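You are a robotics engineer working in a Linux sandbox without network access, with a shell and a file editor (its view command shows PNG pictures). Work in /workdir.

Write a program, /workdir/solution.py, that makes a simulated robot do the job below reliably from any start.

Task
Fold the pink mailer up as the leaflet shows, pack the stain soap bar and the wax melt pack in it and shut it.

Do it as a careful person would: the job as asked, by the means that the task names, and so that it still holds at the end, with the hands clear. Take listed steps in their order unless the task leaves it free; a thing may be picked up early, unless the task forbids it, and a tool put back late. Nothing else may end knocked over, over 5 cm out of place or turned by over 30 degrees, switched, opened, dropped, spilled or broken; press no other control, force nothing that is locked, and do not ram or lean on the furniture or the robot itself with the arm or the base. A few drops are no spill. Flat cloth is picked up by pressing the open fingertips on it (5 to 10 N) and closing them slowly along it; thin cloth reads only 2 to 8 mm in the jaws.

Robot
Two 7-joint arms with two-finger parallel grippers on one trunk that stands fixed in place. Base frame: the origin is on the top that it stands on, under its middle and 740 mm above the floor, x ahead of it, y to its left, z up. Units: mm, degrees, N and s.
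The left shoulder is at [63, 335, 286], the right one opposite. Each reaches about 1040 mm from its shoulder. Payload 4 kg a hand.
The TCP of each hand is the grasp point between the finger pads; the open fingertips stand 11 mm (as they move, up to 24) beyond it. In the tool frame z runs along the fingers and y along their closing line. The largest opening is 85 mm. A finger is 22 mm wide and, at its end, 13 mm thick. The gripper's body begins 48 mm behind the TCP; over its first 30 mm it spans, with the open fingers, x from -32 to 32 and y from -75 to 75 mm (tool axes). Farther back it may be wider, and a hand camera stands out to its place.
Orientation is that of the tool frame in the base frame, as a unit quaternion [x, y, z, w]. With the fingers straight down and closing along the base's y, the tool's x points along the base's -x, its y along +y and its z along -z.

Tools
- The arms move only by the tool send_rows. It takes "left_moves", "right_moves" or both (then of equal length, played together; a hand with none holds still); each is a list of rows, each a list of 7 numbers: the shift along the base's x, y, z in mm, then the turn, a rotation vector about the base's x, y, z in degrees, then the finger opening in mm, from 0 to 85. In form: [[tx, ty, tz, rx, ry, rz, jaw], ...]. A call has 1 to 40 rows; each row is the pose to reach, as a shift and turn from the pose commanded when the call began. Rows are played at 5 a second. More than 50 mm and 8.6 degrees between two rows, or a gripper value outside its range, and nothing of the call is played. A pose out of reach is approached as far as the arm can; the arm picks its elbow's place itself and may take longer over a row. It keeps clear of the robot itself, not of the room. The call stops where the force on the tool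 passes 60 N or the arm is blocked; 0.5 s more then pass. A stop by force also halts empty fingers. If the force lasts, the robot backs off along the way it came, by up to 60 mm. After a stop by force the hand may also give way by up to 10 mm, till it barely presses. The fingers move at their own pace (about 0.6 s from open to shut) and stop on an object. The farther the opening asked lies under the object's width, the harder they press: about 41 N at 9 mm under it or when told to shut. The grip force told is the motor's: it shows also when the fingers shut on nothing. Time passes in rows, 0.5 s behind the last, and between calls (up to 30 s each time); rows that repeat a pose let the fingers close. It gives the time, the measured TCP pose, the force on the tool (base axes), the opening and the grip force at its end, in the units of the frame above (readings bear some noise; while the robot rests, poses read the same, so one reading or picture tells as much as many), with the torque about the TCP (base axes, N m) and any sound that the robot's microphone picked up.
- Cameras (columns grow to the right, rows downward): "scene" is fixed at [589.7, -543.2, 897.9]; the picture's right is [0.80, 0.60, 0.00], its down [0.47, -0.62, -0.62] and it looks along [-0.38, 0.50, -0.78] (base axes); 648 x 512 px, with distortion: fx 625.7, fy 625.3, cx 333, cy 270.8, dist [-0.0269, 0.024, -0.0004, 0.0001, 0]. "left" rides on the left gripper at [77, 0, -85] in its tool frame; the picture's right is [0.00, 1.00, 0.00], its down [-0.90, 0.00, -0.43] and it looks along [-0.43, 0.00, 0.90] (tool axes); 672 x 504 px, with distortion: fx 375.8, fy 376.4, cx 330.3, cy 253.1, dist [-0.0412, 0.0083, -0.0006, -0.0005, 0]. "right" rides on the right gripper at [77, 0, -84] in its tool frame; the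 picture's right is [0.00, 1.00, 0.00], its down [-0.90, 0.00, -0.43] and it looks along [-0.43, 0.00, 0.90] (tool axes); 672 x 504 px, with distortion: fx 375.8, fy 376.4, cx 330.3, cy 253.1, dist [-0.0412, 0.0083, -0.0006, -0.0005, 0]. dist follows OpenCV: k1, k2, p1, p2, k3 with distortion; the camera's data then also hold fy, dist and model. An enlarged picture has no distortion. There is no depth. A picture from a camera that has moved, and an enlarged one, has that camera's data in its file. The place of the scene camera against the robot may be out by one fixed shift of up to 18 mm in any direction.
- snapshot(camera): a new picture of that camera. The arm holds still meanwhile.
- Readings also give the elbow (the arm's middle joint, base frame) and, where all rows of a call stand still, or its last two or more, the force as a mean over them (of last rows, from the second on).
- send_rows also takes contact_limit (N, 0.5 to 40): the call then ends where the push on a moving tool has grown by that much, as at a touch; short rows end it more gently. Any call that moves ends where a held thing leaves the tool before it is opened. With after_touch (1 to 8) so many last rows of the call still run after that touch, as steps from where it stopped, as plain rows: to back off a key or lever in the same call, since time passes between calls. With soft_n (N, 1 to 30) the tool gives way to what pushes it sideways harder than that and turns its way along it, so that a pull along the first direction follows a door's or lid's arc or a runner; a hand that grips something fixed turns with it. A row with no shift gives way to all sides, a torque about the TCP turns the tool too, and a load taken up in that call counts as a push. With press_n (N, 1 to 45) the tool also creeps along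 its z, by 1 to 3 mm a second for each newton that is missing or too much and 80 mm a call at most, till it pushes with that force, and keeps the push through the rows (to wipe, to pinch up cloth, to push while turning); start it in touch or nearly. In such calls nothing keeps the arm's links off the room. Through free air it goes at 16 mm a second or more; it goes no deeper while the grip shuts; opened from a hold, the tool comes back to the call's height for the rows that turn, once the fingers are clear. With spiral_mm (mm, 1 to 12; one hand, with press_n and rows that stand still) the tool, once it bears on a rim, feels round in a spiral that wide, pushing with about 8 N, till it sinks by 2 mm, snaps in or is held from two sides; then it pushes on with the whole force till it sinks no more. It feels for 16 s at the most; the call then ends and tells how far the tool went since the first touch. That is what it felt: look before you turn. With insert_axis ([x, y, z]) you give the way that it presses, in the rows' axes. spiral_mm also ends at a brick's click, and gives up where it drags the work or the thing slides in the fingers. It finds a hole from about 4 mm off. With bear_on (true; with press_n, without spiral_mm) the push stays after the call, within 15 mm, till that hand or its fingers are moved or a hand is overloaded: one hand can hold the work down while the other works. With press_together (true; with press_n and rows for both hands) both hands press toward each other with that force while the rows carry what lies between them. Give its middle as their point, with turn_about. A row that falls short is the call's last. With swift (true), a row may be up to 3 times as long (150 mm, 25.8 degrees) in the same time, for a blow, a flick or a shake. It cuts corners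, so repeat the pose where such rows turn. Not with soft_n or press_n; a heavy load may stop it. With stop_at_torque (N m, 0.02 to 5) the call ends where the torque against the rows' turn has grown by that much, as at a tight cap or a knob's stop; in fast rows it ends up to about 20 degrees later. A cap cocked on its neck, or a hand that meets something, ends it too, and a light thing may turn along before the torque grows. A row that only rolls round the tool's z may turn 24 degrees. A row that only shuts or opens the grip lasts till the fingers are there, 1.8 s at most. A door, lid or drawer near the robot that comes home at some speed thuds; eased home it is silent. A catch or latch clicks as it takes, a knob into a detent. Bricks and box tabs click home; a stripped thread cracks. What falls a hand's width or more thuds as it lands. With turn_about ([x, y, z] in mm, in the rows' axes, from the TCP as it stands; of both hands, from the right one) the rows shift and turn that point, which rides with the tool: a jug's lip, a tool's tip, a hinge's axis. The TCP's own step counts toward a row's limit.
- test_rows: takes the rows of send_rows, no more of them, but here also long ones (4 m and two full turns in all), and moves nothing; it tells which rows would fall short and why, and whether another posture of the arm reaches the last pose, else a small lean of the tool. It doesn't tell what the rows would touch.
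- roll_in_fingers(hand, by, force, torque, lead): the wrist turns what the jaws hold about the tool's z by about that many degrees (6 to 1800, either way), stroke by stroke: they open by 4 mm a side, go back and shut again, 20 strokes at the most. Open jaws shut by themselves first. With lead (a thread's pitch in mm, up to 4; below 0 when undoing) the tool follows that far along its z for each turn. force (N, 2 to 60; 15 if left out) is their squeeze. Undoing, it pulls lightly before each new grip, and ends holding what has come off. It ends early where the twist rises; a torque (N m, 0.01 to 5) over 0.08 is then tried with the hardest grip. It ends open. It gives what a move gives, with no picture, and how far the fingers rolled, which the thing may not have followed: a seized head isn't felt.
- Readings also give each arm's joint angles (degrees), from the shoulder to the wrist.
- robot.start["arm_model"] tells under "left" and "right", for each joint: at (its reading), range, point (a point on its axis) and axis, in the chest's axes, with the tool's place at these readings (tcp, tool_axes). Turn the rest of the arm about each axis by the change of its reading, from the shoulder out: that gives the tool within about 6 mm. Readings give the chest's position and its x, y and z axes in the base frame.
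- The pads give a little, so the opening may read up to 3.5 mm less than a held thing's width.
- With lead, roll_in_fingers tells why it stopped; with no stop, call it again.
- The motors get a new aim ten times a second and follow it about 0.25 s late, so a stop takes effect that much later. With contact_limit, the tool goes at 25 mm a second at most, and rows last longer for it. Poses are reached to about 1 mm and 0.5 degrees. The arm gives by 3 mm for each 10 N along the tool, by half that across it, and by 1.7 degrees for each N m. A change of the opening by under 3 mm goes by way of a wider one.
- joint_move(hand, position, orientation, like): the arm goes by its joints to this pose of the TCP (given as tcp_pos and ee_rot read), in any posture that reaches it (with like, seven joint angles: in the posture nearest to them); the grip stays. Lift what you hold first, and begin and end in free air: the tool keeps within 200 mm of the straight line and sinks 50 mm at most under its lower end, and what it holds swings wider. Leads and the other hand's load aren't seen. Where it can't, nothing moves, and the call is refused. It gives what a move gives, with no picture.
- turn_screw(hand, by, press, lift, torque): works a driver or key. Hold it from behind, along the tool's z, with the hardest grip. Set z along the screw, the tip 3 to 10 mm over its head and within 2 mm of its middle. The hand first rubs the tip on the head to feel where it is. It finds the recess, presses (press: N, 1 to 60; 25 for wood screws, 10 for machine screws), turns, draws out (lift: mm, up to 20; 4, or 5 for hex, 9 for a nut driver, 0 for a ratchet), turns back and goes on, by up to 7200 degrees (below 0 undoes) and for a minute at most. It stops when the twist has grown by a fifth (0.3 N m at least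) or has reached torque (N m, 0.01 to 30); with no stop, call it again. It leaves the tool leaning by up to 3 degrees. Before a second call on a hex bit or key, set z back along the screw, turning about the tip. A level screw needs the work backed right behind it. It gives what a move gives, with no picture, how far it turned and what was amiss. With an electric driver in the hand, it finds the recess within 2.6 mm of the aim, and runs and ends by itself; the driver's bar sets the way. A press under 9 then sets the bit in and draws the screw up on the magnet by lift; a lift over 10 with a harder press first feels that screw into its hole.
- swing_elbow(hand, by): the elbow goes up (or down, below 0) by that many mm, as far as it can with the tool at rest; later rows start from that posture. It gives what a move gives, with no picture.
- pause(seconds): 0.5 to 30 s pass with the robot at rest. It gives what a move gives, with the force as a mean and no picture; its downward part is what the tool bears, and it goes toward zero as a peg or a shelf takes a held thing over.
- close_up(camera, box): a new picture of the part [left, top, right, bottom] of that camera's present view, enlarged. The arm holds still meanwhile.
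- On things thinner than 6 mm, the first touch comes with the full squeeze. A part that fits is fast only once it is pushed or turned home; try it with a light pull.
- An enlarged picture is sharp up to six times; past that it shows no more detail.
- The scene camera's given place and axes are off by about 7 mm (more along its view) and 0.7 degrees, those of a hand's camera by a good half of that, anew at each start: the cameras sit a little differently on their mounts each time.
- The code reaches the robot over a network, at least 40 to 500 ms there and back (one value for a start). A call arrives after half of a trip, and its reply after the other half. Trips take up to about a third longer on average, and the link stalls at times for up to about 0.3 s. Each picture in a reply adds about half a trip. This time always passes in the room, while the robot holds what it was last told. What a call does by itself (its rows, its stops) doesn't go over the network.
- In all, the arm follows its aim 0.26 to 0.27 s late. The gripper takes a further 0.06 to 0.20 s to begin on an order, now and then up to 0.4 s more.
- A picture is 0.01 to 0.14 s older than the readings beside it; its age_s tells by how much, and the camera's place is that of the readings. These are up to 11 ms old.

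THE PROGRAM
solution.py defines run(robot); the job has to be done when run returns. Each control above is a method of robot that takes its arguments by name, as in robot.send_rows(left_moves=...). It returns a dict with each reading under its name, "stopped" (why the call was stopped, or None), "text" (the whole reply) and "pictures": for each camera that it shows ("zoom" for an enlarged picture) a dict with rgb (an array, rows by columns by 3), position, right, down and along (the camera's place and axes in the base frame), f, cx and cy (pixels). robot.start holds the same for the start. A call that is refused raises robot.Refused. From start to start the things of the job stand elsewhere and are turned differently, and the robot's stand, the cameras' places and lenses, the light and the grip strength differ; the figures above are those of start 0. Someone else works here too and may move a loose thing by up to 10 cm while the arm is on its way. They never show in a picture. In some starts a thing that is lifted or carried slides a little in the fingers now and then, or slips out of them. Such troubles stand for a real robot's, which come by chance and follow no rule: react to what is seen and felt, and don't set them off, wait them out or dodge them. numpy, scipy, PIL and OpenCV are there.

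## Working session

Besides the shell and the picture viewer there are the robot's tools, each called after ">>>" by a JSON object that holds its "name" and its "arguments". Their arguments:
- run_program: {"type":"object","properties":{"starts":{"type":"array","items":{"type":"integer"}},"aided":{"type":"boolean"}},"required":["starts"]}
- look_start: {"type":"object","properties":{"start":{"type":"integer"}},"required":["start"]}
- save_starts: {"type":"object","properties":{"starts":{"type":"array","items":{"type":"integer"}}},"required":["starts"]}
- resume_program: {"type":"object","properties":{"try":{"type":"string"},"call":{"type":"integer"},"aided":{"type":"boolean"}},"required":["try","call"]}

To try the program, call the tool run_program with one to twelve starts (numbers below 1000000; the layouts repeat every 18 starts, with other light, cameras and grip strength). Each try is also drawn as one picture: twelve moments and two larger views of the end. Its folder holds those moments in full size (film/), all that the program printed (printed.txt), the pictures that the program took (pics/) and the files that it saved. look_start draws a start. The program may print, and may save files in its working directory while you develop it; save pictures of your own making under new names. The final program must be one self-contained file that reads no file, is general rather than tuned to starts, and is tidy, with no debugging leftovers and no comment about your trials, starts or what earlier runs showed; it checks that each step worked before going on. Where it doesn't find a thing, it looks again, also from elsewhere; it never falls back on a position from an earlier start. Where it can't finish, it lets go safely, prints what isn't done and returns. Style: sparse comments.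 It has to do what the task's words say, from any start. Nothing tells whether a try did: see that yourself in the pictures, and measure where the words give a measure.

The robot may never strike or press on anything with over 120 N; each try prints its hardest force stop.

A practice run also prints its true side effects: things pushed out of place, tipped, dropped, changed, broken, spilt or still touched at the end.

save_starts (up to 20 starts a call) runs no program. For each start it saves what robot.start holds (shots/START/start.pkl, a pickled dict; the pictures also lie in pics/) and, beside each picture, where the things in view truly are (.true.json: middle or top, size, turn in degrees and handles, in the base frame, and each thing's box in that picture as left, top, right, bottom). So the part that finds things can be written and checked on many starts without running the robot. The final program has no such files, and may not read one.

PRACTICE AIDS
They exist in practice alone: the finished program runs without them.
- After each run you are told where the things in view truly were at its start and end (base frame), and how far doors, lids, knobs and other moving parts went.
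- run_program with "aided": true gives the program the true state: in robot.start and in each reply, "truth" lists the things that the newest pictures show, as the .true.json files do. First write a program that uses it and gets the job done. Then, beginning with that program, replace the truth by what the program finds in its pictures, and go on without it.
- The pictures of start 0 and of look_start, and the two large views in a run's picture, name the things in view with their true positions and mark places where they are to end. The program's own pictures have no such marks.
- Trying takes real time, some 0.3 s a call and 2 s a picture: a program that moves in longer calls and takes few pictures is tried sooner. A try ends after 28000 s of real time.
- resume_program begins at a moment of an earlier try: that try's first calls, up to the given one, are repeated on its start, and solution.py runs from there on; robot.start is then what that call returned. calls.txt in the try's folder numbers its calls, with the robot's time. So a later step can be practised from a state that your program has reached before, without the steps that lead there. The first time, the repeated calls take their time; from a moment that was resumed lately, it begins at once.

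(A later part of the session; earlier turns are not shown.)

```bash
cd /workdir && cat src/a_core.py src/c_plan.py
```

```text
"""Folds the pink mailer, packs the soap bar and the wax melts in it and shuts it."""
import re
from contextlib import suppress
from functools import cache
from itertools import product

import cv2
import numpy as np
from scipy import ndimage
from scipy.spatial import cKDTree
from scipy.spatial.transform import Rotation

HANDS = ("left", "right")
SIGN, OTHER = {"left": 1, "right": -1}, {"left": "right", "right": "left"}
SHOULDER = {h: np.array([62.0, 332.0 * SIGN[h], 286.0]) for h in HANDS}
UPPER_ARM, FOREARM, HAND = 420.8, 314.4, 309.5
NEAREST, FARTHEST = 245, 710
UP = np.array([0.0, 0.0, 1.0])


class Failed(Exception):
    pass


def require(condition, otherwise):
    if not condition:
        raise Failed(otherwise)


# ---------------------------------------------------------------- geometry
# A pose is (position, rotation, opening). Most functions also take arrays of them.

def wrap(a):
    return (a + 180.0) % 360.0 - 180.0


def cos(a):
    return np.cos(np.radians(a))


def sin(a):
    return np.sin(np.radians(a))


def acos(x):
    return np.degrees(np.arccos(np.clip(x, -1, 1)))


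def norm(v):
    return np.linalg.norm(v, axis=-1)


def vec(*parts):
    return np.stack(np.broadcast_arrays(*parts), -1).astype(float)


def bearing(v):
    v = np.asarray(v)
    return np.degrees(np.arctan2(v[..., 1], v[..., 0]))


def apply(R, v):
    return np.einsum("...ij,...j->...i", R, v)


def inverse(R):
    return np.swapaxes(R, -1, -2)


def turn(vector):
    v = np.radians(vector)
    K, half_turns = np.cross(np.eye(3), v[..., None, :]), norm(v)[..., None, None] / np.pi
    return np.eye(3) + np.sinc(half_turns) * K + np.sinc(half_turns / 2) ** 2 / 2 * K @ K


def turn_of(matrix):
    return Rotation.from_matrix(matrix).as_rotvec(degrees=True)


def rotz(a):
    return turn(vec(0, 0, a))


def tip_depth(jaw):
    """How far the fingertips stand beyond the TCP at this opening."""
    return 11 + 0.942 * (np.sqrt(57.15 ** 2 - (jaw / 2 - 5) ** 2) - 43.13)


def orient(heading, lean=(0, 0)):
    """A hand pointing down, its camera toward heading, its wrist leaning by lean (degrees along x and y)."""
    return turn(vec(-lean[1], lean[0], 0)) @ rotz(heading) @ np.diag([1.0, -1.0, -1.0])


def heading_and_lean(R):
    up = -R[:, 2]
    lean = up[:2] * acos(up[2]) / max(norm(up[:2]), 1e-9)
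    return -bearing(orient(0, lean).T @ R[:, 0]), lean


def tip(x, y, z, heading=-90, lean=(0, 0), jaw=0, shift=(0, 0)):
    """The pose that puts the middle between the fingertips, or the spot shift away from it, at this point."""
    spot = apply(turn(vec(-lean[1], lean[0], 0)), vec(*shift, -tip_depth(jaw)))
    p, R = np.broadcast_arrays((vec(x, y, z) - spot)[..., None], orient(heading, lean))
    return p[..., 0], R, jaw


def raised(pose, by):
    return pose[0] + vec(0, 0, by), pose[1], pose[2]


def opened(pose, jaw):
    return pose[0], pose[1], jaw


def swung(pose, point, vector):
    R = turn(vector)
    return point + apply(R, pose[0] - point), R @ pose[1], pose[2]


def stacked(poses):
    return tuple(np.array(part, float) for part in zip(*poses))


def unstacked(poses):
    return list(zip(poses[0], poses[1], np.broadcast_to(poses[2], len(poses[0]))))


def columns(points):
    """The coordinates of many points one by one, each with a further axis to spread along."""
    return np.moveaxis(np.asarray(points, float), -1, 0)[..., None]


def grid(*ranges):
    return np.array(list(product(*ranges)), float)


def search(cost, starts, spread, rounds=12, count=60, tries=1):
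    """A point where cost, which takes many points at once, is low, and its cost. It sets out from the best of the starts."""
    def descend(best, least):
        for scale in np.geomspace(1, 0.08, rounds):
            steps = scale * np.asarray(spread) * chance.normal(size=(count, len(best))) * (chance.random((count, len(best))) < share)
            steps = np.cumsum(steps[np.argsort(cost(best + steps))[:4]], 0)
            costs = cost(best + steps)
            if costs.min() < least:
                best, least = best + steps[costs.argmin()], costs.min()
        return best, least

    chance, starts = np.random.default_rng(0), np.atleast_2d(starts).astype(float)
    share = max(0.3, 2 / max(np.count_nonzero(spread), 1))
    firsts = np.concatenate([cost(starts[k:k + 200]) for k in range(0, len(starts), 200)])
    return min((descend(starts[k], firsts[k]) for k in firsts.argsort()[:tries]), key=lambda found: found[1])


class Frame:
    """A place on the table. For the mailer u runs along its floor and v toward its lid."""

    def __init__(self, x, y, yaw):
        self.origin, self.yaw, self.axes = vec(x, y, 0), yaw, rotz(yaw)

    def world(self, points):
        return apply(self.axes, points) + self.origin

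    def local(self, points):
        return apply(inverse(self.axes), points - self.origin)

    def place(self, pose, side=1):
        """A pose given in this frame, in the base frame; side -1 mirrors it from +u to -u."""
        return self.world(pose[0] * [side, 1, 1]), self.axes * [side, 1, 1] @ pose[1] * [1, side, 1], pose[2]

    def seen_from(self, pose, side=1):
        return self.local(pose[0]) * [side, 1, 1], inverse(self.axes * [side, 1, 1]) @ pose[1] * [1, side, 1], pose[2]


# ---------------------------------------------------------------- the robot's body
# Bodies are covered with balls: (centres, radii).

def wrist(hand, pose):
    return pose[0] - HAND * pose[1][..., 2] - SHOULDER[hand]


def posture(hand, pose):
    """The joint angles of this pose with the elbow straight up."""
    def corner(a, b, c):
        return acos((a * a + b * b - c * c) / (2 * a * b))

    w, s = wrist(hand, pose), SIGN[hand]
    q2, q4 = acos(w[..., 2] / norm(w)) - corner(UPPER_ARM, norm(w), FOREARM), 180 - corner(UPPER_ARM, FOREARM, norm(w))
    M = inverse(rotz(bearing(w)) @ turn(vec(0, q2 + q4, 0))) @ pose[1]
    way = np.where(M[..., 0, 2] > -np.abs(M[..., 1, 2]), 1, -1)
    q5, q6 = bearing(way[..., None] * M[..., 2]), way * acos(M[..., 2, 2])
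    q7 = bearing(-apply(inverse(rotz(q5) @ turn(vec(0, q6, 0))), M[..., 0]))
    return vec(-s * bearing(w), q2, 0, q4, s * q5, q6, s * q7)


def pose_at(hand, q, jaw):
    p, R = SHOULDER[hand], np.eye(3)
    for length, roll, bend in ((UPPER_ARM, -q[..., 0], q[..., 1]), (FOREARM, q[..., 2], q[..., 3]), (HAND, q[..., 4], q[..., 5])):
        R = R @ rotz(SIGN[hand] * roll) @ turn(vec(0, bend, 0))
        p = p + length * R[..., 2]
    return p, R @ rotz(180 + SIGN[hand] * q[..., 6]), jaw


def rod(a, b, radius, count):
    a, b = np.asarray(a, float)[..., None, :], np.asarray(b, float)[..., None, :]
    return a + (b - a) * np.linspace(0, 1, count)[:, None], np.full(count, float(radius))


def joined(*bodies):
    return np.concatenate([body[0] for body in bodies], -2), np.concatenate([body[1] for body in bodies])


def hand_balls(pose):
    p, R, jaw = pose
    depth = tip_depth(jaw)
    balls = [(0, s * y, z, r) for s in (1, -1)
             for y, z, r in ((jaw / 2 + 6, depth - 10, 13), (jaw / 2 + 12, depth - 38, 20), (jaw / 6 + 42, -60, 26))]
    balls += [(0, 0, -85, 48), (-45, 0, -96, 28), (77, 0, -87, 28), (63, 25, -137, 28), (63, -25, -137, 28)]
    balls += [(0, 0, z, 48) for z in (-140, -195, -250, -310)]
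    centres = np.stack(np.broadcast_arrays(*[vec(*ball[:3]) for ball in balls]), -2)
    return p[..., None, :] + centres @ inverse(R), np.array([ball[3] for ball in balls], float)


def upright_elbow(hand, pose):
    q2, way = posture(hand, pose)[..., 1], bearing(wrist(hand, pose))
    return SHOULDER[hand] + UPPER_ARM * vec(sin(q2) * cos(way), sin(q2) * sin(way), cos(q2))


def arm_balls(hand, pose, elbow=None):
    """The hand and its arm, the shoulder last."""
    elbow = upright_elbow(hand, pose) if elbow is None else elbow
    return joined(hand_balls(pose), rod(SHOULDER[hand] + wrist(hand, pose), elbow, 48, 6), rod(elbow, SHOULDER[hand], 50, 8))


STAND = joined(rod((-8, -12, 70), (-180, 5, 800), 22, 26), rod((0, 0, 0), (0, 0, 30), 45, 2), rod((35, -15, 90), (-85, -15, 90), 32, 5),
               *[rod(SHOULDER[h] * [1, 1, 0], SHOULDER[h], 50, 8) for h in HANDS])


def gap(a, b):
    """The least distance between each of the bodies a and the body b."""
    points, least = np.float32(a[0]).reshape(-1, 3), np.full(a[0].shape[:-1], 1e3)
    for radius in np.unique(b[1]):
        distance = cKDTree(b[0][b[1] == radius]).query(points, distance_upper_bound=radius + 120)[0]
        least = np.minimum(least, distance.reshape(least.shape) - radius)
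    return (least - a[1]).min(-1)


def between(a, b):
    """The least distance between the bodies a and b, pair by pair."""
    return (norm(a[0][..., None, :] - b[0][..., None, :, :]) - a[1][:, None] - b[1]).min((-1, -2))


def thinned(body, spacing=18):
    """One body made of all the balls of many, without those that nearly coincide."""
    centres, radii = body[0].reshape(-1, 3), np.broadcast_to(body[1], body[0].shape[:-1]).ravel()
    keep = np.unique(np.c_[centres / np.maximum(spacing, radii * 0.6)[:, None], radii].round(), axis=0, return_index=True)[1]
    return centres[keep], radii[keep]


def reachable(hand, pose):
    """The pose, leaning by up to five degrees about its fingertips where the wrist would be too near or too far."""
    w, along = wrist(hand, pose), pose[1][..., 2]
    axis, missing = np.cross(w / norm(w)[..., None], along), np.clip(norm(w), NEAREST, FARTHEST) - norm(w)
    angle = np.clip(np.degrees(missing / (HAND + 20) / norm(axis)), -5, 5)
    return swung(pose, pose[0] + along * tip_depth(np.asarray(pose[2]))[..., None], axis * (angle / norm(axis))[..., None])


def leeway(hand, pose):
    """Roughly how many mm this pose lies within what the arm can reach."""
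    d, q = norm(wrist(hand, pose)), np.abs(posture(hand, pose))
    d = np.minimum(d - NEAREST, FARTHEST - d)
    return np.minimum.reduce([13 + d / 2, 13 + 3 * d, 2 * (160 - q[..., 0]), 2 * (172 - q[..., 6]), 3 * (116 - q[..., 5])])


# ---------------------------------------------------------------- moving

class Arms:
    """Moves of the two hands through poses in the base frame."""

    def __init__(self, robot):
        self.robot, self.state = robot, robot.start
        self.aim = {h: opened(self.pose(h), float(round(self.pose(h)[2]))) for h in HANDS}
        self.heard = ""

    def call(self, name, **args):
        reply = getattr(self.robot, name)(**args)
        if "left_tcp_pos" in reply:
            self.state = reply
        self.heard += " ".join(re.findall(r"heard:.*", reply["text"]))
        return reply

    def pose(self, hand):
        R = Rotation.from_quat(self.state[hand + "_ee_rot"]).as_matrix()
        return np.array(self.state[hand + "_tcp_pos"], float), R, float(np.clip(self.state[hand + "_grip_width"], 0, 85))

    def force(self, hand):
        return np.array(self.state.get(hand + "_mean force", self.state[hand + "_wrist_force"]), float)

    def rows(self, paths, step, rest=0):
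        rows = {}
        for hand, poses in paths.items():
            rows[hand], (p0, R0, _) = [], self.aim[hand]
            for p1, R1, jaw in poses:
                twist = turn_of(R1 @ R0.T)
                n = int(np.ceil(max(norm(p1 - p0) / step, norm(twist) / 8.4, 1) - 1e-6))
                rows[hand] += [(p0 + (p1 - p0) * k / n, turn(twist * k / n) @ R0, jaw) for k in range(1, n + 1)]
                p0, R0 = p1, R1
        count = max(map(len, rows.values())) + rest
        return {h: r + r[-1:] * (count - len(r)) for h, r in rows.items()}

    def relative(self, hand, rows):
        p0, R0, _ = self.aim[hand]
        return [[*map(float, p - p0), *map(float, turn_of(R @ R0.T)), float(jaw)] for p, R, jaw in rows]

    def go(self, paths, step=25.0, rest=0, carrying=False, **options):
        """Plays the paths (hand: poses); gives why they were cut short, or None."""
        rows, restarts = self.rows(paths, step, rest), 0
        while any(rows.values()):
            reply = self.call("send_rows", **{h + "_moves": self.relative(h, r[:40]) for h, r in rows.items()}, **options)
            short = [float(x) for pair in re.findall(r"short by ([\d.]+) mm and ([\d.]+) deg", reply["text"]) for x in pair]
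            trouble = reply["stopped"] or ("out of reach" if max(short, default=0) > 5 else None)
            for h, r in rows.items():
                unsure = trouble or "press_n" in options or h + " hand out of reach" in reply["text"]
                self.aim[h] = opened(self.pose(h), r[:40][-1][2]) if unsure else r[:40][-1]
            if reply["stopped"]:
                self.aim = {h: opened(self.pose(h), self.aim[h][2]) for h in HANDS}
            row = re.search(r"stopped in row (\d+)", reply["text"])
            if not trouble:
                rows = self.rows({h: r[40:] for h, r in rows.items()}, step + 1)
            elif row and "left the tool" in reply["text"] and not carrying and restarts < 6:
                # Card that springs away from a finger is reported as a lost hold.
                rows, restarts = self.rows({h: r[int(row[1]) - 1:] for h, r in rows.items()}, step + 1), restarts + 1
            else:
                return trouble
        return None

    def body(self, hand):
        return arm_balls(hand, self.pose(hand), np.array(self.state[hand + "_elbow"], float))

    def joints(self, hand):
        return np.array(self.state[hand + "_joint angles"], float)

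    def take_posture(self, hand, joints):
        p, R, _ = self.aim[hand]
        with suppress(self.robot.Refused):
            reply = self.call("joint_move", hand=hand, position=p.tolist(), orientation=Rotation.from_matrix(R).as_quat().tolist(), like=joints.tolist())
            require(not reply["stopped"], f"the {hand} arm was stopped")
# ---------------------------------------------------------------- planning

CELL, CORNER, CELLS = 12, np.array([-400, -1000, 0]), (125, 167, 70)
NOTHING = np.zeros((0, 3)), np.zeros(0)


def squeeze(spare, wanted=20):
    """A cost that begins where less than wanted is to spare."""
    return np.maximum(wanted - spare, 0) ** 2


def wound(hand, path):
    """The cost of a path on which the wrist would roll past its stop."""
    return 5000 * (np.abs(np.diff(posture(hand, path)[..., 6])) > 290).sum(-1)


def counted(points):
    cells = np.int32(np.round((points - CORNER) / CELL))
    cells = cells[((cells >= 0) & (cells < CELLS)).all(1)]
    return np.bincount(np.ravel_multi_index(cells.T, CELLS), minlength=np.prod(CELLS)).reshape(CELLS)


def depth_in(mask):
    return np.float32(CELL * np.where(mask, ndimage.distance_transform_edt(mask) - 0.5, 0.5 - ndimage.distance_transform_edt(~mask)))


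def hull(mask):
    return cv2.fillConvexPoly(np.zeros(mask.shape, np.uint8), cv2.convexHull(np.int32(np.argwhere(mask)[:, ::-1])), 1) > 0


@cache
def stand_field():
    x, y, z = [np.float32(low + CELL * np.arange(n)) for low, n in zip(CORNER, CELLS)]
    field = np.full(CELLS, np.float32(1e3))
    for a, b, c, radius in np.float32(np.c_[STAND]):
        field = np.minimum(field, np.sqrt((x[:, None, None] - a) ** 2 + (y[:, None] - b) ** 2 + (z - c) ** 2) - radius)
    # Flat card slides under the robot's feet.
    return np.where(z < 20, np.maximum(field, 14), field)


class Room:
    """Distances from the table's edge and from all that stands fixed. What was not seen to be free counts as taken."""

    def __init__(self, clouds, visited, loose=NOTHING):
        """clouds: the stereo points, each lot with its camera's place; visited: where the arms were; loose: the things of the job."""
        def cover(points, margin=0):
            mask = counted(points * [1, 1, 0])[..., 0] > 0
            return ndimage.distance_transform_edt(~mask) * CELL <= margin if mask.any() else mask

        points = np.concatenate([cloud for cloud, _ in clouds])
        floor = np.concatenate([(eye + (p - eye) * (eye[2] / (eye[2] - p[:, 2:])))[np.abs(p[:, 2] + 740) < 70] for p, eye in clouds])
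        table = ndimage.binary_opening(cover(points[np.abs(points[:, 2]) < 12]) & ~cover(loose[0], 15), iterations=2)
        pieces = ndimage.label(ndimage.binary_dilation(table, iterations=4) | cover(loose[0], 15))[0]
        table = table & (pieces == np.bincount(pieces[table], minlength=1).argmax()) | cover(np.zeros((1, 3)), 45)
        self.edge = depth_in(hull(table))
        free = hull(table | ndimage.binary_opening(cover(floor, 12), iterations=2) | cover(loose[0], 40) | cover(visited[0], 90))

        solid = (counted(points[points[:, 2] > 30]) >= 3) & ~cover(loose[0], 30)[..., None]
        pieces = ndimage.label(solid, np.ones((3, 3, 3)))[0]
        solid &= np.bincount(pieces.ravel())[pieces] >= 6
        solid = np.maximum.accumulate(solid[..., ::-1], -1)[..., ::-1]
        self.field = np.minimum(depth_in(free[..., None] & ~solid) - 5, stand_field())

    def clearance(self, body):
        cells = np.moveaxis((body[0] - CORNER) / CELL, -1, 0)
        return (ndimage.map_coordinates(self.field, cells, order=1, mode="nearest") - body[1]).min(-1)

    def support(self, points):
        """How far these points lie within the table's edge."""
        return ndimage.map_coordinates(self.edge, columns((points - CORNER) / CELL)[:2], order=1, mode="nearest")[..., 0]


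def paced(poses_at, length):
    """The shares of a way that cut it into even rows."""
    t = np.linspace(0, 1, 41)
    p, R, _ = poses_at(t)
    effort = np.r_[0, np.cumsum(np.maximum(norm(np.diff(p, axis=0)) / length, norm(turn_of(R[1:] @ inverse(R[:-1]))) * 5.4 / length) + 1e-6)]
    return np.interp(np.linspace(0, effort[-1], int(effort[-1]) + 2), effort, t)


class Planner:
    """Finds places for the hands and the mailer, and ways between them, that keep clear of everything."""

    def __init__(self, arms, things):
        self.arms, self.things, self.mailer, self.room = arms, things, things[0], None

    def spare(self, hand, pose, avoid=NOTHING):
        centres, radii = arm_balls(hand, reachable(hand, pose))
        body = centres[..., :-3, :], radii[:-3]
        return np.minimum.reduce([leeway(hand, pose), self.room.clearance(body), gap(body, avoid)])

    def standing(self, *ignored):
        centres, radii = joined(NOTHING, *[thing.balls() for thing in self.things if thing not in ignored])
        return centres[centres[:, 2] > 8], radii[centres[:, 2] > 8]

    def route(self, hand, goal, height, avoid, load=None):
        """Up to this height or more, round the shoulder with the wrist rolling the way its range allows, and down; and whether that is free."""
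        start, q = self.arms.aim[hand], self.arms.joints(hand)
        (a0, lean0), (a1, lean1) = heading_and_lean(start[1]), heading_and_lean(goal[1])
        w0, w1 = wrist(hand, start)[:2], wrist(hand, goal)[:2]
        expected = -SIGN[hand] * (q[6] + q[4] * cos(q[5]))
        roll0, roll1 = expected + wrap(a0 - bearing(w0) - expected), wrap(a1 - bearing(w1))

        def poses(detours, t):
            rise, out_bow, way_bow, out_wave, way_wave, lean_x, lean_y = columns(detours)
            bow, wave = sin(180 * t), sin(360 * t)
            z = np.maximum(start[0][2], height + np.abs(rise)) * (1 - t) + np.maximum(goal[0][2], height + np.abs(rise)) * t
            lean = [a + (b - a) * t + more / 6 * bow for a, b, more in zip(lean0, lean1, (lean_x, lean_y))]
            along = HAND * orient(0, lean)[..., 2]
            nearest = np.sqrt(np.maximum(NEAREST ** 2 - (z - along[..., 2] - SHOULDER[hand][2]) ** 2, 0))
            out = np.maximum(norm(w0) * (1 - t) + norm(w1) * t + out_bow * bow + out_wave * wave, nearest)
            way = bearing(w0) * (1 - t) + bearing(w1) * t + (way_bow * bow + way_wave * wave) / 7
            p = (SHOULDER[hand] + along) * [1, 1, 0] + vec(out * cos(way), out * sin(way), z)
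            return p, orient(way + roll0 + (roll1 - roll0) * t, lean), goal[2]

        def spare(detours):
            path = poses(detours, np.linspace(0, 1, 20))
            free = self.spare(hand, path, avoid)
            if load:
                body = path[0][..., None, :] + np.array([(x, 0, 15) for x in (-25, 0, 25)]) @ inverse(path[1]), np.full(3, 26.0)
                free = np.minimum.reduce([free, gap(body, avoid), self.room.support(path[0]) - 15])
            return free

        def cost(detours):
            free = spare(detours)
            return (squeeze(free) + 10 * squeeze(free, 4)).mean(-1) + (detours ** 2).sum(-1) / 400

        detour = np.zeros(7)
        ends = spare(detour)[[0, -1]].min()
        for wanted, far in ((min(ends, 14) - 2, 160), (min(ends, 0), 280)):
            if spare(detour).min() < wanted:
                sides = np.array([-1, -0.45, 0, 0.45, 1]) * far
                detour = search(cost, [detour, *grid(sides[2:], sides, sides, *[[0]] * 4)], np.full(7, far / 4), 9, 40)[0]
        path = poses(detour, paced(lambda t: poses(detour, t), 44))
        top = unstacked(reachable(hand, path))
        return [opened(top[0], start[2]), *top[1:], goal], spare(detour).min() > min(ends, 0) - 6

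    def travel(self, hand, goal, height, load=None, avoid=None, alone=False):
        """alone: the other hand is idle and makes way."""
        avoid = self.standing(load) if avoid is None else avoid
        for _ in range(2):
            path, free = self.route(hand, goal, height, avoid if alone else joined(avoid, self.arms.body(OTHER[hand])), load)
            require(free, f"there was no free way for the {hand} hand")
            if alone:
                self.make_way(OTHER[hand], thinned(arm_balls(hand, stacked(path))))
            # The elbow drifts aside as the arm swings round, so it is set right every so often.
            ways = bearing(wrist(hand, stacked(path[:-1])))
            drift = (abs(self.arms.joints(hand)[2]) + np.abs(ways - ways[0]) / 2) // 24
            cuts = np.flatnonzero(np.diff(drift, prepend=0)) + 1
            for first, last in zip([0, *cuts], [*cuts, None]):
                if first:
                    self.raise_elbow(hand, avoid)
                trouble = self.arms.go({hand: path[first:last]}, step=46, carrying=bool(load))
                if trouble:
                    break
            if trouble != "out of reach":
                break
        require(not trouble, f"the {hand} hand did not get to its place ({trouble})")

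    def raise_elbow(self, hand, avoid):
        """Takes the arm back to its upright posture, where the hand has room for the swerve that this makes."""
        now, upright = self.arms.joints(hand), posture(hand, self.arms.aim[hand])
        if abs(now[2]) > 12:
            swerve = pose_at(hand, np.linspace(now, upright, 9), self.arms.aim[hand][2])
            if swerve[0][:, 2].min() > 60 and self.spare(hand, swerve, joined(avoid, self.arms.body(OTHER[hand]))).min() > 6:
                self.arms.take_posture(hand, upright)

    def free_pose(self, hand, wish, avoid):
        """An upright pose in free air that keeps wish(x, y, z, heading, roll) low, and its cost."""
        def parts(points):
            way, out, z, roll = np.transpose(points)
            return SHOULDER[hand][0] + out * cos(way), SHOULDER[hand][1] + out * sin(way), z, way + roll, roll

        def cost(points):
            pose = tip(*parts(points)[:4])
            return (3 * squeeze(self.spare(hand, pose, avoid), 35) + 20 * squeeze(posture(hand, pose)[:, 1], 12)
                    + 3 * squeeze(points[:, 2], 150) + wish(*parts(points)))

        starts = grid(range(-120, 121, 20), range(290, 660, 60), (160, 240, 320), (-105, 0, 105))
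        best, least = search(cost, starts, (10, 30, 30, 30))
        return tip(*parts(best)[:4]), least

    def make_way(self, hand, body, avoid=None, height=150):
        """Takes this hand away if it is near this body."""
        def wish(x, y, z, heading, roll):
            return norm(vec(x, y, z) - p) + np.abs(wrap(heading - bearing(R[:, 0]))) - outward * SIGN[hand] * y

        if gap(self.arms.body(hand), body) < 20:
            (p, R, _), avoid, other = self.arms.aim[hand], self.standing() if avoid is None else avoid, self.arms.body(OTHER[hand])
            for outward in (0.3, 1, 3):
                goal = self.free_pose(hand, wish, joined(body, self.standing(), other))[0]
                if self.route(hand, goal, height, joined(avoid, other))[1]:
                    break
            self.travel(hand, goal, height, avoid=avoid)

    def crowding(self, places, card, rests, avoid=NOTHING):
        """The cost of card in this shape at these places; rests are its points that must be over the table."""
        frames = Frame(*columns(places))
        body = frames.world(card[0]), card[1] - 5
        return (squeeze(np.minimum(self.room.clearance(body), gap(body, avoid)))
                + squeeze(self.room.support(frames.world(vec(*np.transpose(rests), 0))).min(-1), 35))

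    def strain(self, places, hand, poses, hold):
        """The cost of this hand's going through these poses while the other is at hold, with the mailer at these places."""
        frames = Frame(*columns(places))
        poses = {hand: frames.place(stacked(poses), SIGN[hand]), OTHER[hand]: frames.place(hold, -SIGN[hand])}
        arms = [(centres[..., 8:-2:2, :], radii[8:-2:2]) for centres, radii in (arm_balls(h, poses[h]) for h in HANDS)]
        return (sum(squeeze(self.spare(h, poses[h])) for h in HANDS) + squeeze(between(*arms))).max(-1) + wound(hand, poses[hand])

    def slide(self, hand, grip, start, goal, card, avoid):
        """A way for the mailer from place to place in this grip, given in its frame, and its cost."""
        def places(detours, t):
            way = np.r_[goal[:2] - start[:2], wrap(goal[2] - start[2])] + detours[..., None, :1] * [0, 0, 360]
            bends = detours[..., None, 1:4] * sin(180 * t)[:, None] + detours[..., None, 4:] * sin(360 * t)[:, None]
            return start + way * t[:, None] + bends * [1, 1, 0.3]

        def poses(path):
            return Frame(*columns(path)[..., 0]).place(grip, SIGN[hand])

        def cost(detours):
            path = places(detours, np.linspace(0, 1, 18))
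            costs = self.crowding(path, card, [(0, 65)], avoid) + squeeze(self.spare(hand, poses(path)))
            return costs.mean(-1) + costs.max(-1) / 2 + wound(hand, poses(path)) + norm(np.diff(path, axis=-2) * [1, 1, 3]).sum(-1) / 8

        rounds = {0, -np.sign(wrap(goal[2] - start[2])) * (abs(wrap(goal[2] - start[2])) > 90)}
        detour, least = search(cost, grid(rounds, *[(-130, 0, 130)] * 3, *[[0]] * 3), [0] + [50] * 6, 10, 24)
        return places(detour, paced(lambda t: poses(places(detour, t)), 24)), least
```

```bash
cd /workdir && cat src/d_fold.py
```

```text
# ---------------------------------------------------------------- folding

LID_HINGE = np.array([0, 60, 63.5])
FLAP_HINGE = LID_HINGE + 115 * UP
LOOKOUT = tip(190, -25, 120, -90, (8, -10))
STRIP_HOLD = tip(182, 0, 3, -90, (8, -6))
FLOOR_HOLD = tip(45, -2, 3, -90, (12, -8))
INNER_HOLD = tip(40, 5, 3, -90, (2, -22))
BACK_HOLD = tip(55, 95, 3, 100, (12, 22))
BACK_CLEAR = tip(110, 120, 40, 100, (12, 22))
WALL_HOLD = tip(95, 0, 68, -90, (6, -25))
CORNER_HOLD = tip(95, -35, 68, -90, (8, -30))


class Hand:
    """One hand at the mailer. Its poses are in the mailer's frame, with u counted toward the hand's own side."""

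    def __init__(self, name, planner):
        self.name, self.side, self.planner, self.arms, self.mailer = name, SIGN[name], planner, planner.arms, planner.mailer
        self.other, self.hold, self.strain = None, None, np.zeros(3)

    def world(self, pose):
        return reachable(self.name, self.mailer.frame.place(pose, self.side))

    @property
    def aim(self):
        return self.mailer.frame.seen_from(self.arms.aim[self.name], self.side)

    @property
    def pose(self):
        return self.mailer.frame.seen_from(self.arms.pose(self.name), self.side)

    @property
    def force(self):
        return self.arms.force(self.name) @ self.mailer.frame.axes * [self.side, 1, 1]

    def move(self, *poses, **options):
        trouble = self.arms.go({self.name: [self.world(p) for p in poses]}, **options)
        require(not trouble, f"the {self.name} hand was stopped ({trouble})")

    def travel(self, pose, height, **options):
        self.planner.travel(self.name, self.world(pose), height, **options)

    def grip(self, jaw):
        self.move(opened(self.aim, jaw), rest=1)

    def pinches(self):
        return 1.5 < self.pose[2] < 7

    def carries(self):
        return 43 < self.pose[2] < 57

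    def bear(self, pose, force, height=100, pull=(0, 0)):
        """Comes down on the card at this pose and keeps pressing, and pulling along it by that many newtons."""
        press = dict(rest=2, press_n=force, bear_on=True, insert_axis=[0, 0, -1])
        if self.hold is pose:
            return
        if self.hold:
            self.lift()
        self.travel(raised(pose, 12), height)
        self.hold = pose
        self.move(raised(pose, -force / 4), step=7, rest=1)
        require(self.force[2] > 5, f"the {self.name} hand missed what it was to hold down")
        self.move(self.aim, **press)
        missing = np.array(pull) + self.force[:2]
        if norm(missing) > 3:
            p, R, jaw = self.aim
            self.strain = np.array([*np.clip(0.75 * missing, -8, 8), 0])
            self.move((p + self.strain, R, jaw), step=3, **press)

    def lift(self, by=30):
        """Ends a hold and takes the hand's aim from where it then rests."""
        p, R, jaw = self.aim
        slack, self.strain, self.hold = (p - self.strain, R, jaw), np.zeros(3), None
        self.move(slack, raised(slack, 12), raised(slack, 14 + by), step=20, rest=1)
        self.arms.aim[self.name] = opened(self.arms.pose(self.name), jaw)


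def table_poses(rows):
    return [tip(u, v, z, heading, lean) for u, v, z, heading, *lean in rows]


def lift_edge(hand, at, length, height, pushes):
    """Lifts a flat flap by pushing on its edge. at(d, z) puts the finger's face d out from its crease."""
    def arc(*steps):
        return [at((length - overlap * share) * cos(a), (length - overlap * share) * sin(a)) for a, share in steps]

    outward = at(1, 0)[0] - at(0, 0)[0]
    for wanted in pushes:
        hand.travel(raised(at(length + 9, 0), 14), height)
        hand.move(at(length + 9, -3), at(length - 6, -3), step=6, rest=2)
        give, push = (hand.pose[0] - hand.aim[0]) @ outward, hand.force @ outward
        require(push > 2.5 and give < 14, "the finger did not meet the edge of the card")
        length += give - 6
        overlap = np.clip(wanted * give / push, 4, 17)
        hand.move(at(length - 0.7 * overlap, -3), *arc((0, 0.7), (3, 0.75), (8, 0.88), (14, 1), (22, 1)), step=6, rest=1)
        if hand.force @ outward > 2.5:
            break
        height = 30
    else:
        raise Failed("the finger slid off the edge of the card")
    hand.move(*arc((32, 0.95), (44, 0.8), (56, 0.55)), step=14)
    hand.move(at(length - 10, length), at(length + 6, length))


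def push_over(hand, at, length, past):
    """Gets under a lifted flap and bends it past upright."""
    hand.travel(at(length + 6, 2), length)
    stroke = ((length - 8, 2), (length - 14, 10), (38, 24), (28, 34), (18, 31), (4, 28), (-past, 26))
    hand.move(*[at(d, z) for d, z in stroke], step=10, rest=1)
    hand.move(at(47, 40), at(47, 90))


def pinch_wall(hand, at, height, alone=False):
    """Shuts the fingers on a half raised wall so that it comes upright. at(d, z, jaw) puts them d out from its crease."""
    hand.travel(at(14, 12, 70), height, alone=alone)
    hand.move(*[at(jaw / 5, 6 + jaw / 12, jaw) for jaw in (58, 46, 34, 22, 12, 6, 0)], rest=2)
    require(hand.pinches(), "a raised wall was not caught")


def front_edge(u, heading):
    return lambda d, z: tip(u, -59 - d, z, heading, shift=(0, 11))


def front_pinch(heading):
    return lambda d, z, jaw: tip(30, -59 - d, z + 4, heading, jaw=jaw)


def tilted(grip, a):
    """The grip on the front wall when the floor is swung up by this angle about the back crease."""
    r = np.interp(a, [80, 93], [118, 113])
    pose = swung(grip, np.array([0, -59, 1.5]), [-np.interp(a, [95, 150], [0, 32]), 0, 0])
    return pose[0] + [0, 118 - r * cos(a), r * sin(a)], *pose[1:]


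def tilt_floor(hand):
    """Creases the back wall: the other hand pins it while the floor is swung up by the pinched front wall."""
    def card(a):
        centres, radii = hand.mailer.balls(hand.mailer.per_panel({"front": 90, "back": a}, 0 * hand.mailer.state))
        return hand.mailer.frame.world(swung((centres, np.eye(3), 0), np.array([0, 59, 1.5]), [-a, 0, 0])[0]), radii

    grip = hand.aim
    hand.other.bear(BACK_HOLD, 22, 60)
    hand.move(*[tilted(grip, a) for a in (*range(8, 81, 8), 87, 93)])
    hand.other.lift(8)
    hand.other.move(BACK_CLEAR)
    swept = joined(*[joined(card(a), arm_balls(hand.name, hand.world(tilted(grip, a)))) for a in range(0, 141, 20)])
    hand.planner.make_way(hand.other.name, swept, card(93), 60)
    hand.move(*[tilted(grip, a) for a in (*range(100, 141, 5), 133, 126, 118, 110, 102, 94, 86, *range(78, 0, -8), 0)])


def overbend_back(hand):
    """Pushes the standing lid forward and the back wall far over, so that it rests upright."""
    def at(u, v, z, lean=0):
        return tip(u, v, z, -90, (0, lean))

    angle = min(hand.mailer["back"], 90)
    edge = 59 + 234 * cos(angle), 234 * sin(angle)
    hand.travel(at(65, edge[0] + 30, edge[1] + 25), 270)
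    hand.move(at(65, edge[0] + 30, edge[1] - 22))
    hand.move(*[at(a, 70 + 234 * cos(b), 234 * sin(b) - 28) for a, b in np.linspace((65, angle), (40, 92), 5)],
              at(20, -15, 180, 18), at(20, -15, 110, 20), step=15)
    hand.move(at(20, 12, 45, 20), step=15)
    hand.move(at(20, 16, 31, 20), step=8, rest=1)
    hand.move(at(20, 12, 45, 20), at(20, -15, 110, 20), at(20, 0, 180, 18), at(20, 70, 200, 10), at(40, 100, 225), at(40, 100, 260))


def overbend_front(hand):
    at = front_edge(-20, -90)
    hand.travel(at(60, 20), 280)
    hand.move(at(48, 22), at(29, 38), at(3, 46), *[at(50 * cos(a), 3 + 50 * sin(a)) for a in (105, 120, 135, 150, 160)], step=12, rest=1)
    hand.move(*[at(50 * cos(a), 3 + 50 * sin(a)) for a in (135, 110, 85)], at(16, 90))


def fold_ears(hand):
    hand.travel(tip(180, 20, 90, 0, (24, -16)), 90)
    hand.move(*table_poses([(178, 60, 50, 0, 31, -23), (168, 95, 16, 0, 35, -24), (148, 92, 16, 0, 35, -24)]))
    hand.move(*table_poses([(148, 52, 15, -15, 30, -22), (130, 33, 15, -65, 27, -22), (109, 20, 15, -90, 24, -21),
                            (89, 17, 14, -90, 10, -21), (76, 20, 13, -90, 2, -22)]), step=12, rest=1)
    hand.move(tip(66, -8, 14, -90, (2, -16)), step=7)
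    hand.move(*table_poses([(66, -12, 85, -90, 2, -16), (146, -116, 85, -90, 12, -6), (144, -112, 14, -90, 14, -10)]))
    hand.move(*table_poses([(143, -88, 14, -90, 17, -19), (140, -60, 14, -90, 20, -24), (130, -36, 14, -90, 25, -17), (110, -20, 14, -95, 24, -10),
                            (90, -17, 13, -115, 14, -4), (75, -22, 13, -130, 5, 4)]), step=12, rest=1)
    hand.move(tip(68, 6, 14, -110, (4, -12)), step=7)
    hand.move(*table_poses([(68, -8, 85, -90, 4, -16), (150, -30, 90, -90, 10, -10)]))


def flatten_ears(hand):
    """Presses both ears against their walls, so that they rest square."""
    sweep = ((146, 25), (108, 25), (85, 22), (68, 26), (56, 35), (52, 44.5))
    hand.travel(tip(146, 25, 32, -90, (8, -24)), 100)
    for way, lean in ((1, -24), (-1, 0)):
        path = [tip(u, way * v, 32, -90, (8, lean)) for u, v in sweep]
        hand.move(*path, step=10, rest=1)
        hand.move(*path[-2::-1], step=16)
    hand.move(tip(170, -20, 90))


def clamp_walls(hand):
    """Presses on both ears and draws them together, which holds the front and the back wall upright."""
    def at(z, jaw, v=0):
        return tip(105, v, z, 0, (10, 0), jaw)

    hand.travel(at(95, 85, -20), 95)
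    hand.move(at(84, 85))
    hand.move(at(72, 85), *[at(z, jaw) for z, jaw in zip(np.linspace(69, 53, 9), range(80, 35, -5))], step=5, rest=1)


def side_arc(radius, rise, angles, lean=0, jaw=0):
    return [tip(98 + radius * cos(a), 0, rise + radius * sin(a), lean=(lean, 0), jaw=jaw) for a in angles]


def crease_side(hand):
    """Breaks the three creases of a side one by one; it ends half raised in the fingers."""
    def at(d, z):
        return tip(168 + d, 0, z, 180, (0, -3), shift=(-11, 0))

    if hand.mailer[hand.name + " inner"] < 12:
        lift_edge(hand, at, 60, 100, (13, 16))
    push_over(hand, at, 60, 6)
    pinch_wall(hand, lambda d, z, jaw: tip(168 + d, 0, z, jaw=jaw), 80)
    hand.move(*side_arc(70, 6, (10, 20, 30, 45, 60, 75, 90)), *side_arc(74, 2, [72], 18), step=10)
    hand.grip(10)
    hand.move(*side_arc(60.5, 2, [72], 18, 10), step=5)
    hand.grip(0)
    hand.move(*side_arc(61, 2, [60], 10), *side_arc(62, 2, (45, 30, 20, 10, 4)), step=8)
    hand.move(tip(159.5, 0, 6, lean=(-14, 0)), tip(157.5, 0, 6, lean=(-28, 0)), step=3, rest=2)
    hand.move(tip(161, 0, 6, lean=(-14, 0)), tip(162, 0, 7), step=5)
    require(hand.pinches(), "a side slid out of the fingers")
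    hand.move(*side_arc(64, 2, (12, 20, 35, 48, 56)), step=8)


def free_side(hand):
    hand.move(*side_arc(66, 3, (68, 80, 90)), step=8)
    hand.move(tip(98, 0, 70, jaw=25), rest=1)
    hand.move(tip(104, 0, 100, jaw=35), tip(110, 0, 145, jaw=35), tip(215, 0, 135, -90, (20, -5), 55))


def roll_side(hand):
    """Rolls a creased side over the ears between the open fingers and draws its tabs into their slots."""
    def outer_finger(u, z, jaw, lean=0):
        return tip(u, 0, z, -90, (lean, -lean / 4), jaw, (jaw / 2, 0))

    hand.move(outer_finger(240, 120, 55, 20), outer_finger(235, 44, 55, 35))
    hand.move(*[outer_finger(u, z, 55, 35) for u, z in ((170, 42), (137, 42), (124, 49), (111, 54), (101, 55))], step=12)
    hand.move(*[outer_finger(100.5, *row) for row in ((55, 50, 20), (55, 48, 10), (52, 46), (42, 42), (30, 37), (20, 35), (17, 33))], step=6)
    hand.move(tip(88, 0, 17, jaw=24), tip(91, 0, 17, jaw=12), tip(94, 0, 17), step=2, rest=3)
    for z, jaw in ((7, 0), (2, 0), (2, 5)):
        if "click" not in hand.arms.heard and (jaw or hand.force[2] < 34):
            hand.move(opened(tip(94, 0, z), jaw), step=3, rest=2)
    hand.move(tip(94, 0, 8, jaw=26), rest=1)
    hand.move(tip(94, 0, 85, jaw=26))
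    return "click" in hand.arms.heard


def wing_grip(wing, jaw=0, back=0):
    pose = tip(122, 60, 141 + back, 0, (15, 0))
    return opened(swung(swung(pose, np.array([87.5, 60, 0]), [0, 0, -wing]), LID_HINGE, [4, 0, 0]), jaw)


def fold_wing(hand):
    hand.travel(wing_grip(0, 50, 35), 200)
    hand.move(wing_grip(0, 50))
    hand.grip(0)
    require(hand.pinches(), "a wing of the lid was not caught")
    hand.move(*map(wing_grip, range(8, 105, 8)), rest=1)
    hand.move(*map(wing_grip, range(96, 63, -8)))
    hand.grip(24)
    hand.move(wing_grip(64, 24, 45))


def flap_grip(lid, flap, jaw=0, back=0):
    pose = tip(45, 60, 208 + back, 0, (15, 0))
    return opened(swung(swung(pose, FLAP_HINGE, [flap, 0, 0]), LID_HINGE, [lid, 0, 0]), jaw)


def fold_flap(hand):
    hand.travel(flap_grip(4, 0, 70, 45), 250)
    hand.move(flap_grip(4, 0, 70))
    hand.grip(0)
    require(hand.pinches(), "the tuck flap was not caught")
    hand.move(*[flap_grip(4 - 29 * t, 95 * t) for t in np.linspace(0, 1, 10)[1:]], rest=1)
    hand.move(*[flap_grip(-25 + 52 * t, 95 - 48 * t) for t in np.linspace(0, 1, 7)[1:]], rest=1)
    hand.grip(30)
    hand.move(flap_grip(22, 44, 30, 45))
    hand.travel(tip(190, 0, 200, -125, (30, -8)), 200)


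def corner_hold(lid, u, along, back=0):
    """Open fingers across the crease between lid and wing."""
    return swung(tip(u, 56 + back, 63.5 + along, -125, (40, 0), 50), LID_HINGE, [lid, 0, 0])


def ridge_hold(lid, flap, back=0):
    """Open fingers across the crease between lid and tuck flap."""
    half, reach = 90 - flap / 2, 42 - (flap - 56) * 0.177
    jaw, depth = 2 * (reach * sin(half) + 1.5 * cos(half)), reach * cos(half) - 1.5 * sin(half) + 1
    pose = tip(12 + back * 0.4, 60, 179.5 - depth + back, 0, (22, 0), jaw)
    return swung(swung(pose, FLAP_HINGE, [-half, 0, 0]), LID_HINGE, [lid, 0, 0])


def together(hands, poses, **options):
    trouble = hands[0].arms.go({hand.name: [hand.world(p) for p in poses] for hand in hands}, **options)
    require(not trouble, f"the hands were stopped ({trouble})")


def tuck_wings(hands):
    """Both hands press the wings in and tip the lid till the wings are between the side walls."""
    for hand in hands:
        hand.travel(corner_hold(12, 170, 90, 15), 140)
    together(hands, [corner_hold(12, 115, 86, 16)])
    together(hands, [corner_hold(11, 92, 86, 8), corner_hold(11, 72, 85, 2)]
             + [corner_hold(lid, 71, 87 - lid / 10) for lid in (16, 22, 28, 34, 39, 44, 49, 54)] + [corner_hold(54, 86, 80)], step=8)


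def tuck_flap(hand):
    """This hand curls the flap in behind the front wall; the other backs the box up and then presses the lid down."""
    def on_lid(v, z):
        return tip(58, v, z, 90, (10, 5))

    def behind(u, v, z):
        return tip(u, v, z, 90, (0, 8), 85)

    other = hand.other
    hand.move(corner_hold(54, 100, 82, 22), corner_hold(54, 140, 86, 50))
    hand.travel(ridge_hold(50, 56, 35), 200)
    hand.move(ridge_hold(50, 56), step=8)
    other.move(corner_hold(54, 100, 82, 22), corner_hold(54, 160, 86, 60))
    other.travel(behind(40, 85, 110), 150)
    other.move(behind(22, 85, 46), behind(20, 73, 44))
    for angles in ((62, 70, 78, 86), (94, 102, 110, 118)):
        hand.move(*[ridge_hold(50, flap) for flap in angles], rest=2)
    hand.move(*[ridge_hold(lid, 118) for lid in (52, 55, 58, 61, 64, 66)], rest=1)
    other.move(behind(22, 80, 105), on_lid(50, 112), on_lid(10, 112), rest=1)
    other.move(on_lid(10, 90), step=6)
    hand.move(opened(ridge_hold(66, 118, 10), 45), opened(ridge_hold(66, 118, 55), 45))
    other.move(on_lid(6, 75), on_lid(5, 60), step=4, rest=2)
    other.lift(60)


def in_slot(side, z, lean, jaw=0):
    """Fingers that hold a pack over one half of the floor, the knuckles leaning clear of the side wall."""
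    return opened(tip(31 * side, 2, z, -90, (-7 * side, -lean), 50), jaw)


# The stages of each step: whether its leading hand works, the poses that stretch that arm most, and where the other hand is meanwhile.
EAR_POSES = table_poses([(180, 20, 90, 0, 24, -16), (168, 95, 16, 0, 35, -24), (148, 52, 15, -15, 30, -22), (130, 33, 15, -65, 27, -22),
                         (146, -116, 85, -90, 12, -6), (143, -88, 14, -90, 17, -19), (140, -60, 14, -90, 20, -24), (75, -22, 13, -130, 5, 4)])
CREASE_POSES = table_poses([(248, 0, 0, 180, 0, -3), (173, 0, 26, 180, 0, -3), (158, 0, 6, -90, -28, 0), (161, 0, 6, -90, 0, 0)])
ROLL_POSES = table_poses([(215, 0, 135, -90, 20, -5), (212, 0, 60, -90, 35, -9), (140, 0, 60, -90, 35, -9), (77, 0, 70, -90, 35, -9), (94, 0, 7, -90, 0, 0)])
WING_POSES = [LOOKOUT, in_slot(1, 14, 18), wing_grip(0, 50, 35), wing_grip(0), wing_grip(104), corner_hold(12, 170, 90, 15),
              corner_hold(11, 72, 85), corner_hold(54, 71, 80), corner_hold(54, 160, 86, 60)]
STAGES = {
    "back": [(True, [tilted(front_pinch(180)(0, 6, 0), a) for a in (0, 48, 93)], BACK_HOLD),
             (True, [tilted(front_pinch(180)(0, 6, 0), a) for a in (93, 116, 140)], tip(260, 120, 150, 100)), (False, [BACK_CLEAR], tip(30, 53, 126, 180))],
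    "walls": [(True, table_poses([(20, 16, 31, -90, 0, 20), (65, 223, 170, -90, 0, 0), (65, 223, 246, -90, 0, 0), (20, -15, 180, -90, 0, 18),
                                  (-20, -130, 20, -90, 0, 0)]), STRIP_HOLD)],
    "ears": [(leading, [*EAR_POSES, LOOKOUT], STRIP_HOLD) for leading in (True, False)],
    "sides": [(True, CREASE_POSES, FLOOR_HOLD), (True, ROLL_POSES, tip(105, 0, 55, 0, (10, 0))),
              (False, CREASE_POSES, INNER_HOLD), (False, [*ROLL_POSES, tip(52, 45, 32, -90, (8, -24))], WALL_HOLD)],
    "wings": [(leading, WING_POSES, CORNER_HOLD) for leading in (True, False)],
    "flap": [(True, [flap_grip(4, 0, 70, 45), flap_grip(4, 0), flap_grip(-25, 95), flap_grip(27, 47), flap_grip(22, 44, 30, 45)], CORNER_HOLD)],
    "tuck": [(True, [ridge_hold(50, 56, 35), ridge_hold(50, 118)], tip(20, 73, 44, 90, (0, 8), 85)),
             (True, [ridge_hold(66, 118), ridge_hold(66, 118, 55)], tip(58, 10, 90, 90, (10, 5))),
             (False, [tip(40, 85, 126, 90, (0, 8), 85)], ridge_hold(50, 56))]}

# The places that the mailer is brought to: the steps done there, its shapes there, and the points that must be over the table.
TRAY = {"front": 86, "back": 86, "ear": 90, "outer": 90, "top": 92, "inner": 88}
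STATIONS = {"tilt": (["back"], [{"front": 90}, {"front": 90, "back": 55}], [(60, 75), (-60, 75)]),
            "fold": (["walls", "ears", "sides"], [{"front": 90, "back": 55}, {"front": 55, "back": 90}], [(230, -10), (-230, -10)]),
            "shut": (["wings", "flap", "tuck"], [TRAY], [(95, -10), (-95, -10)])}
```

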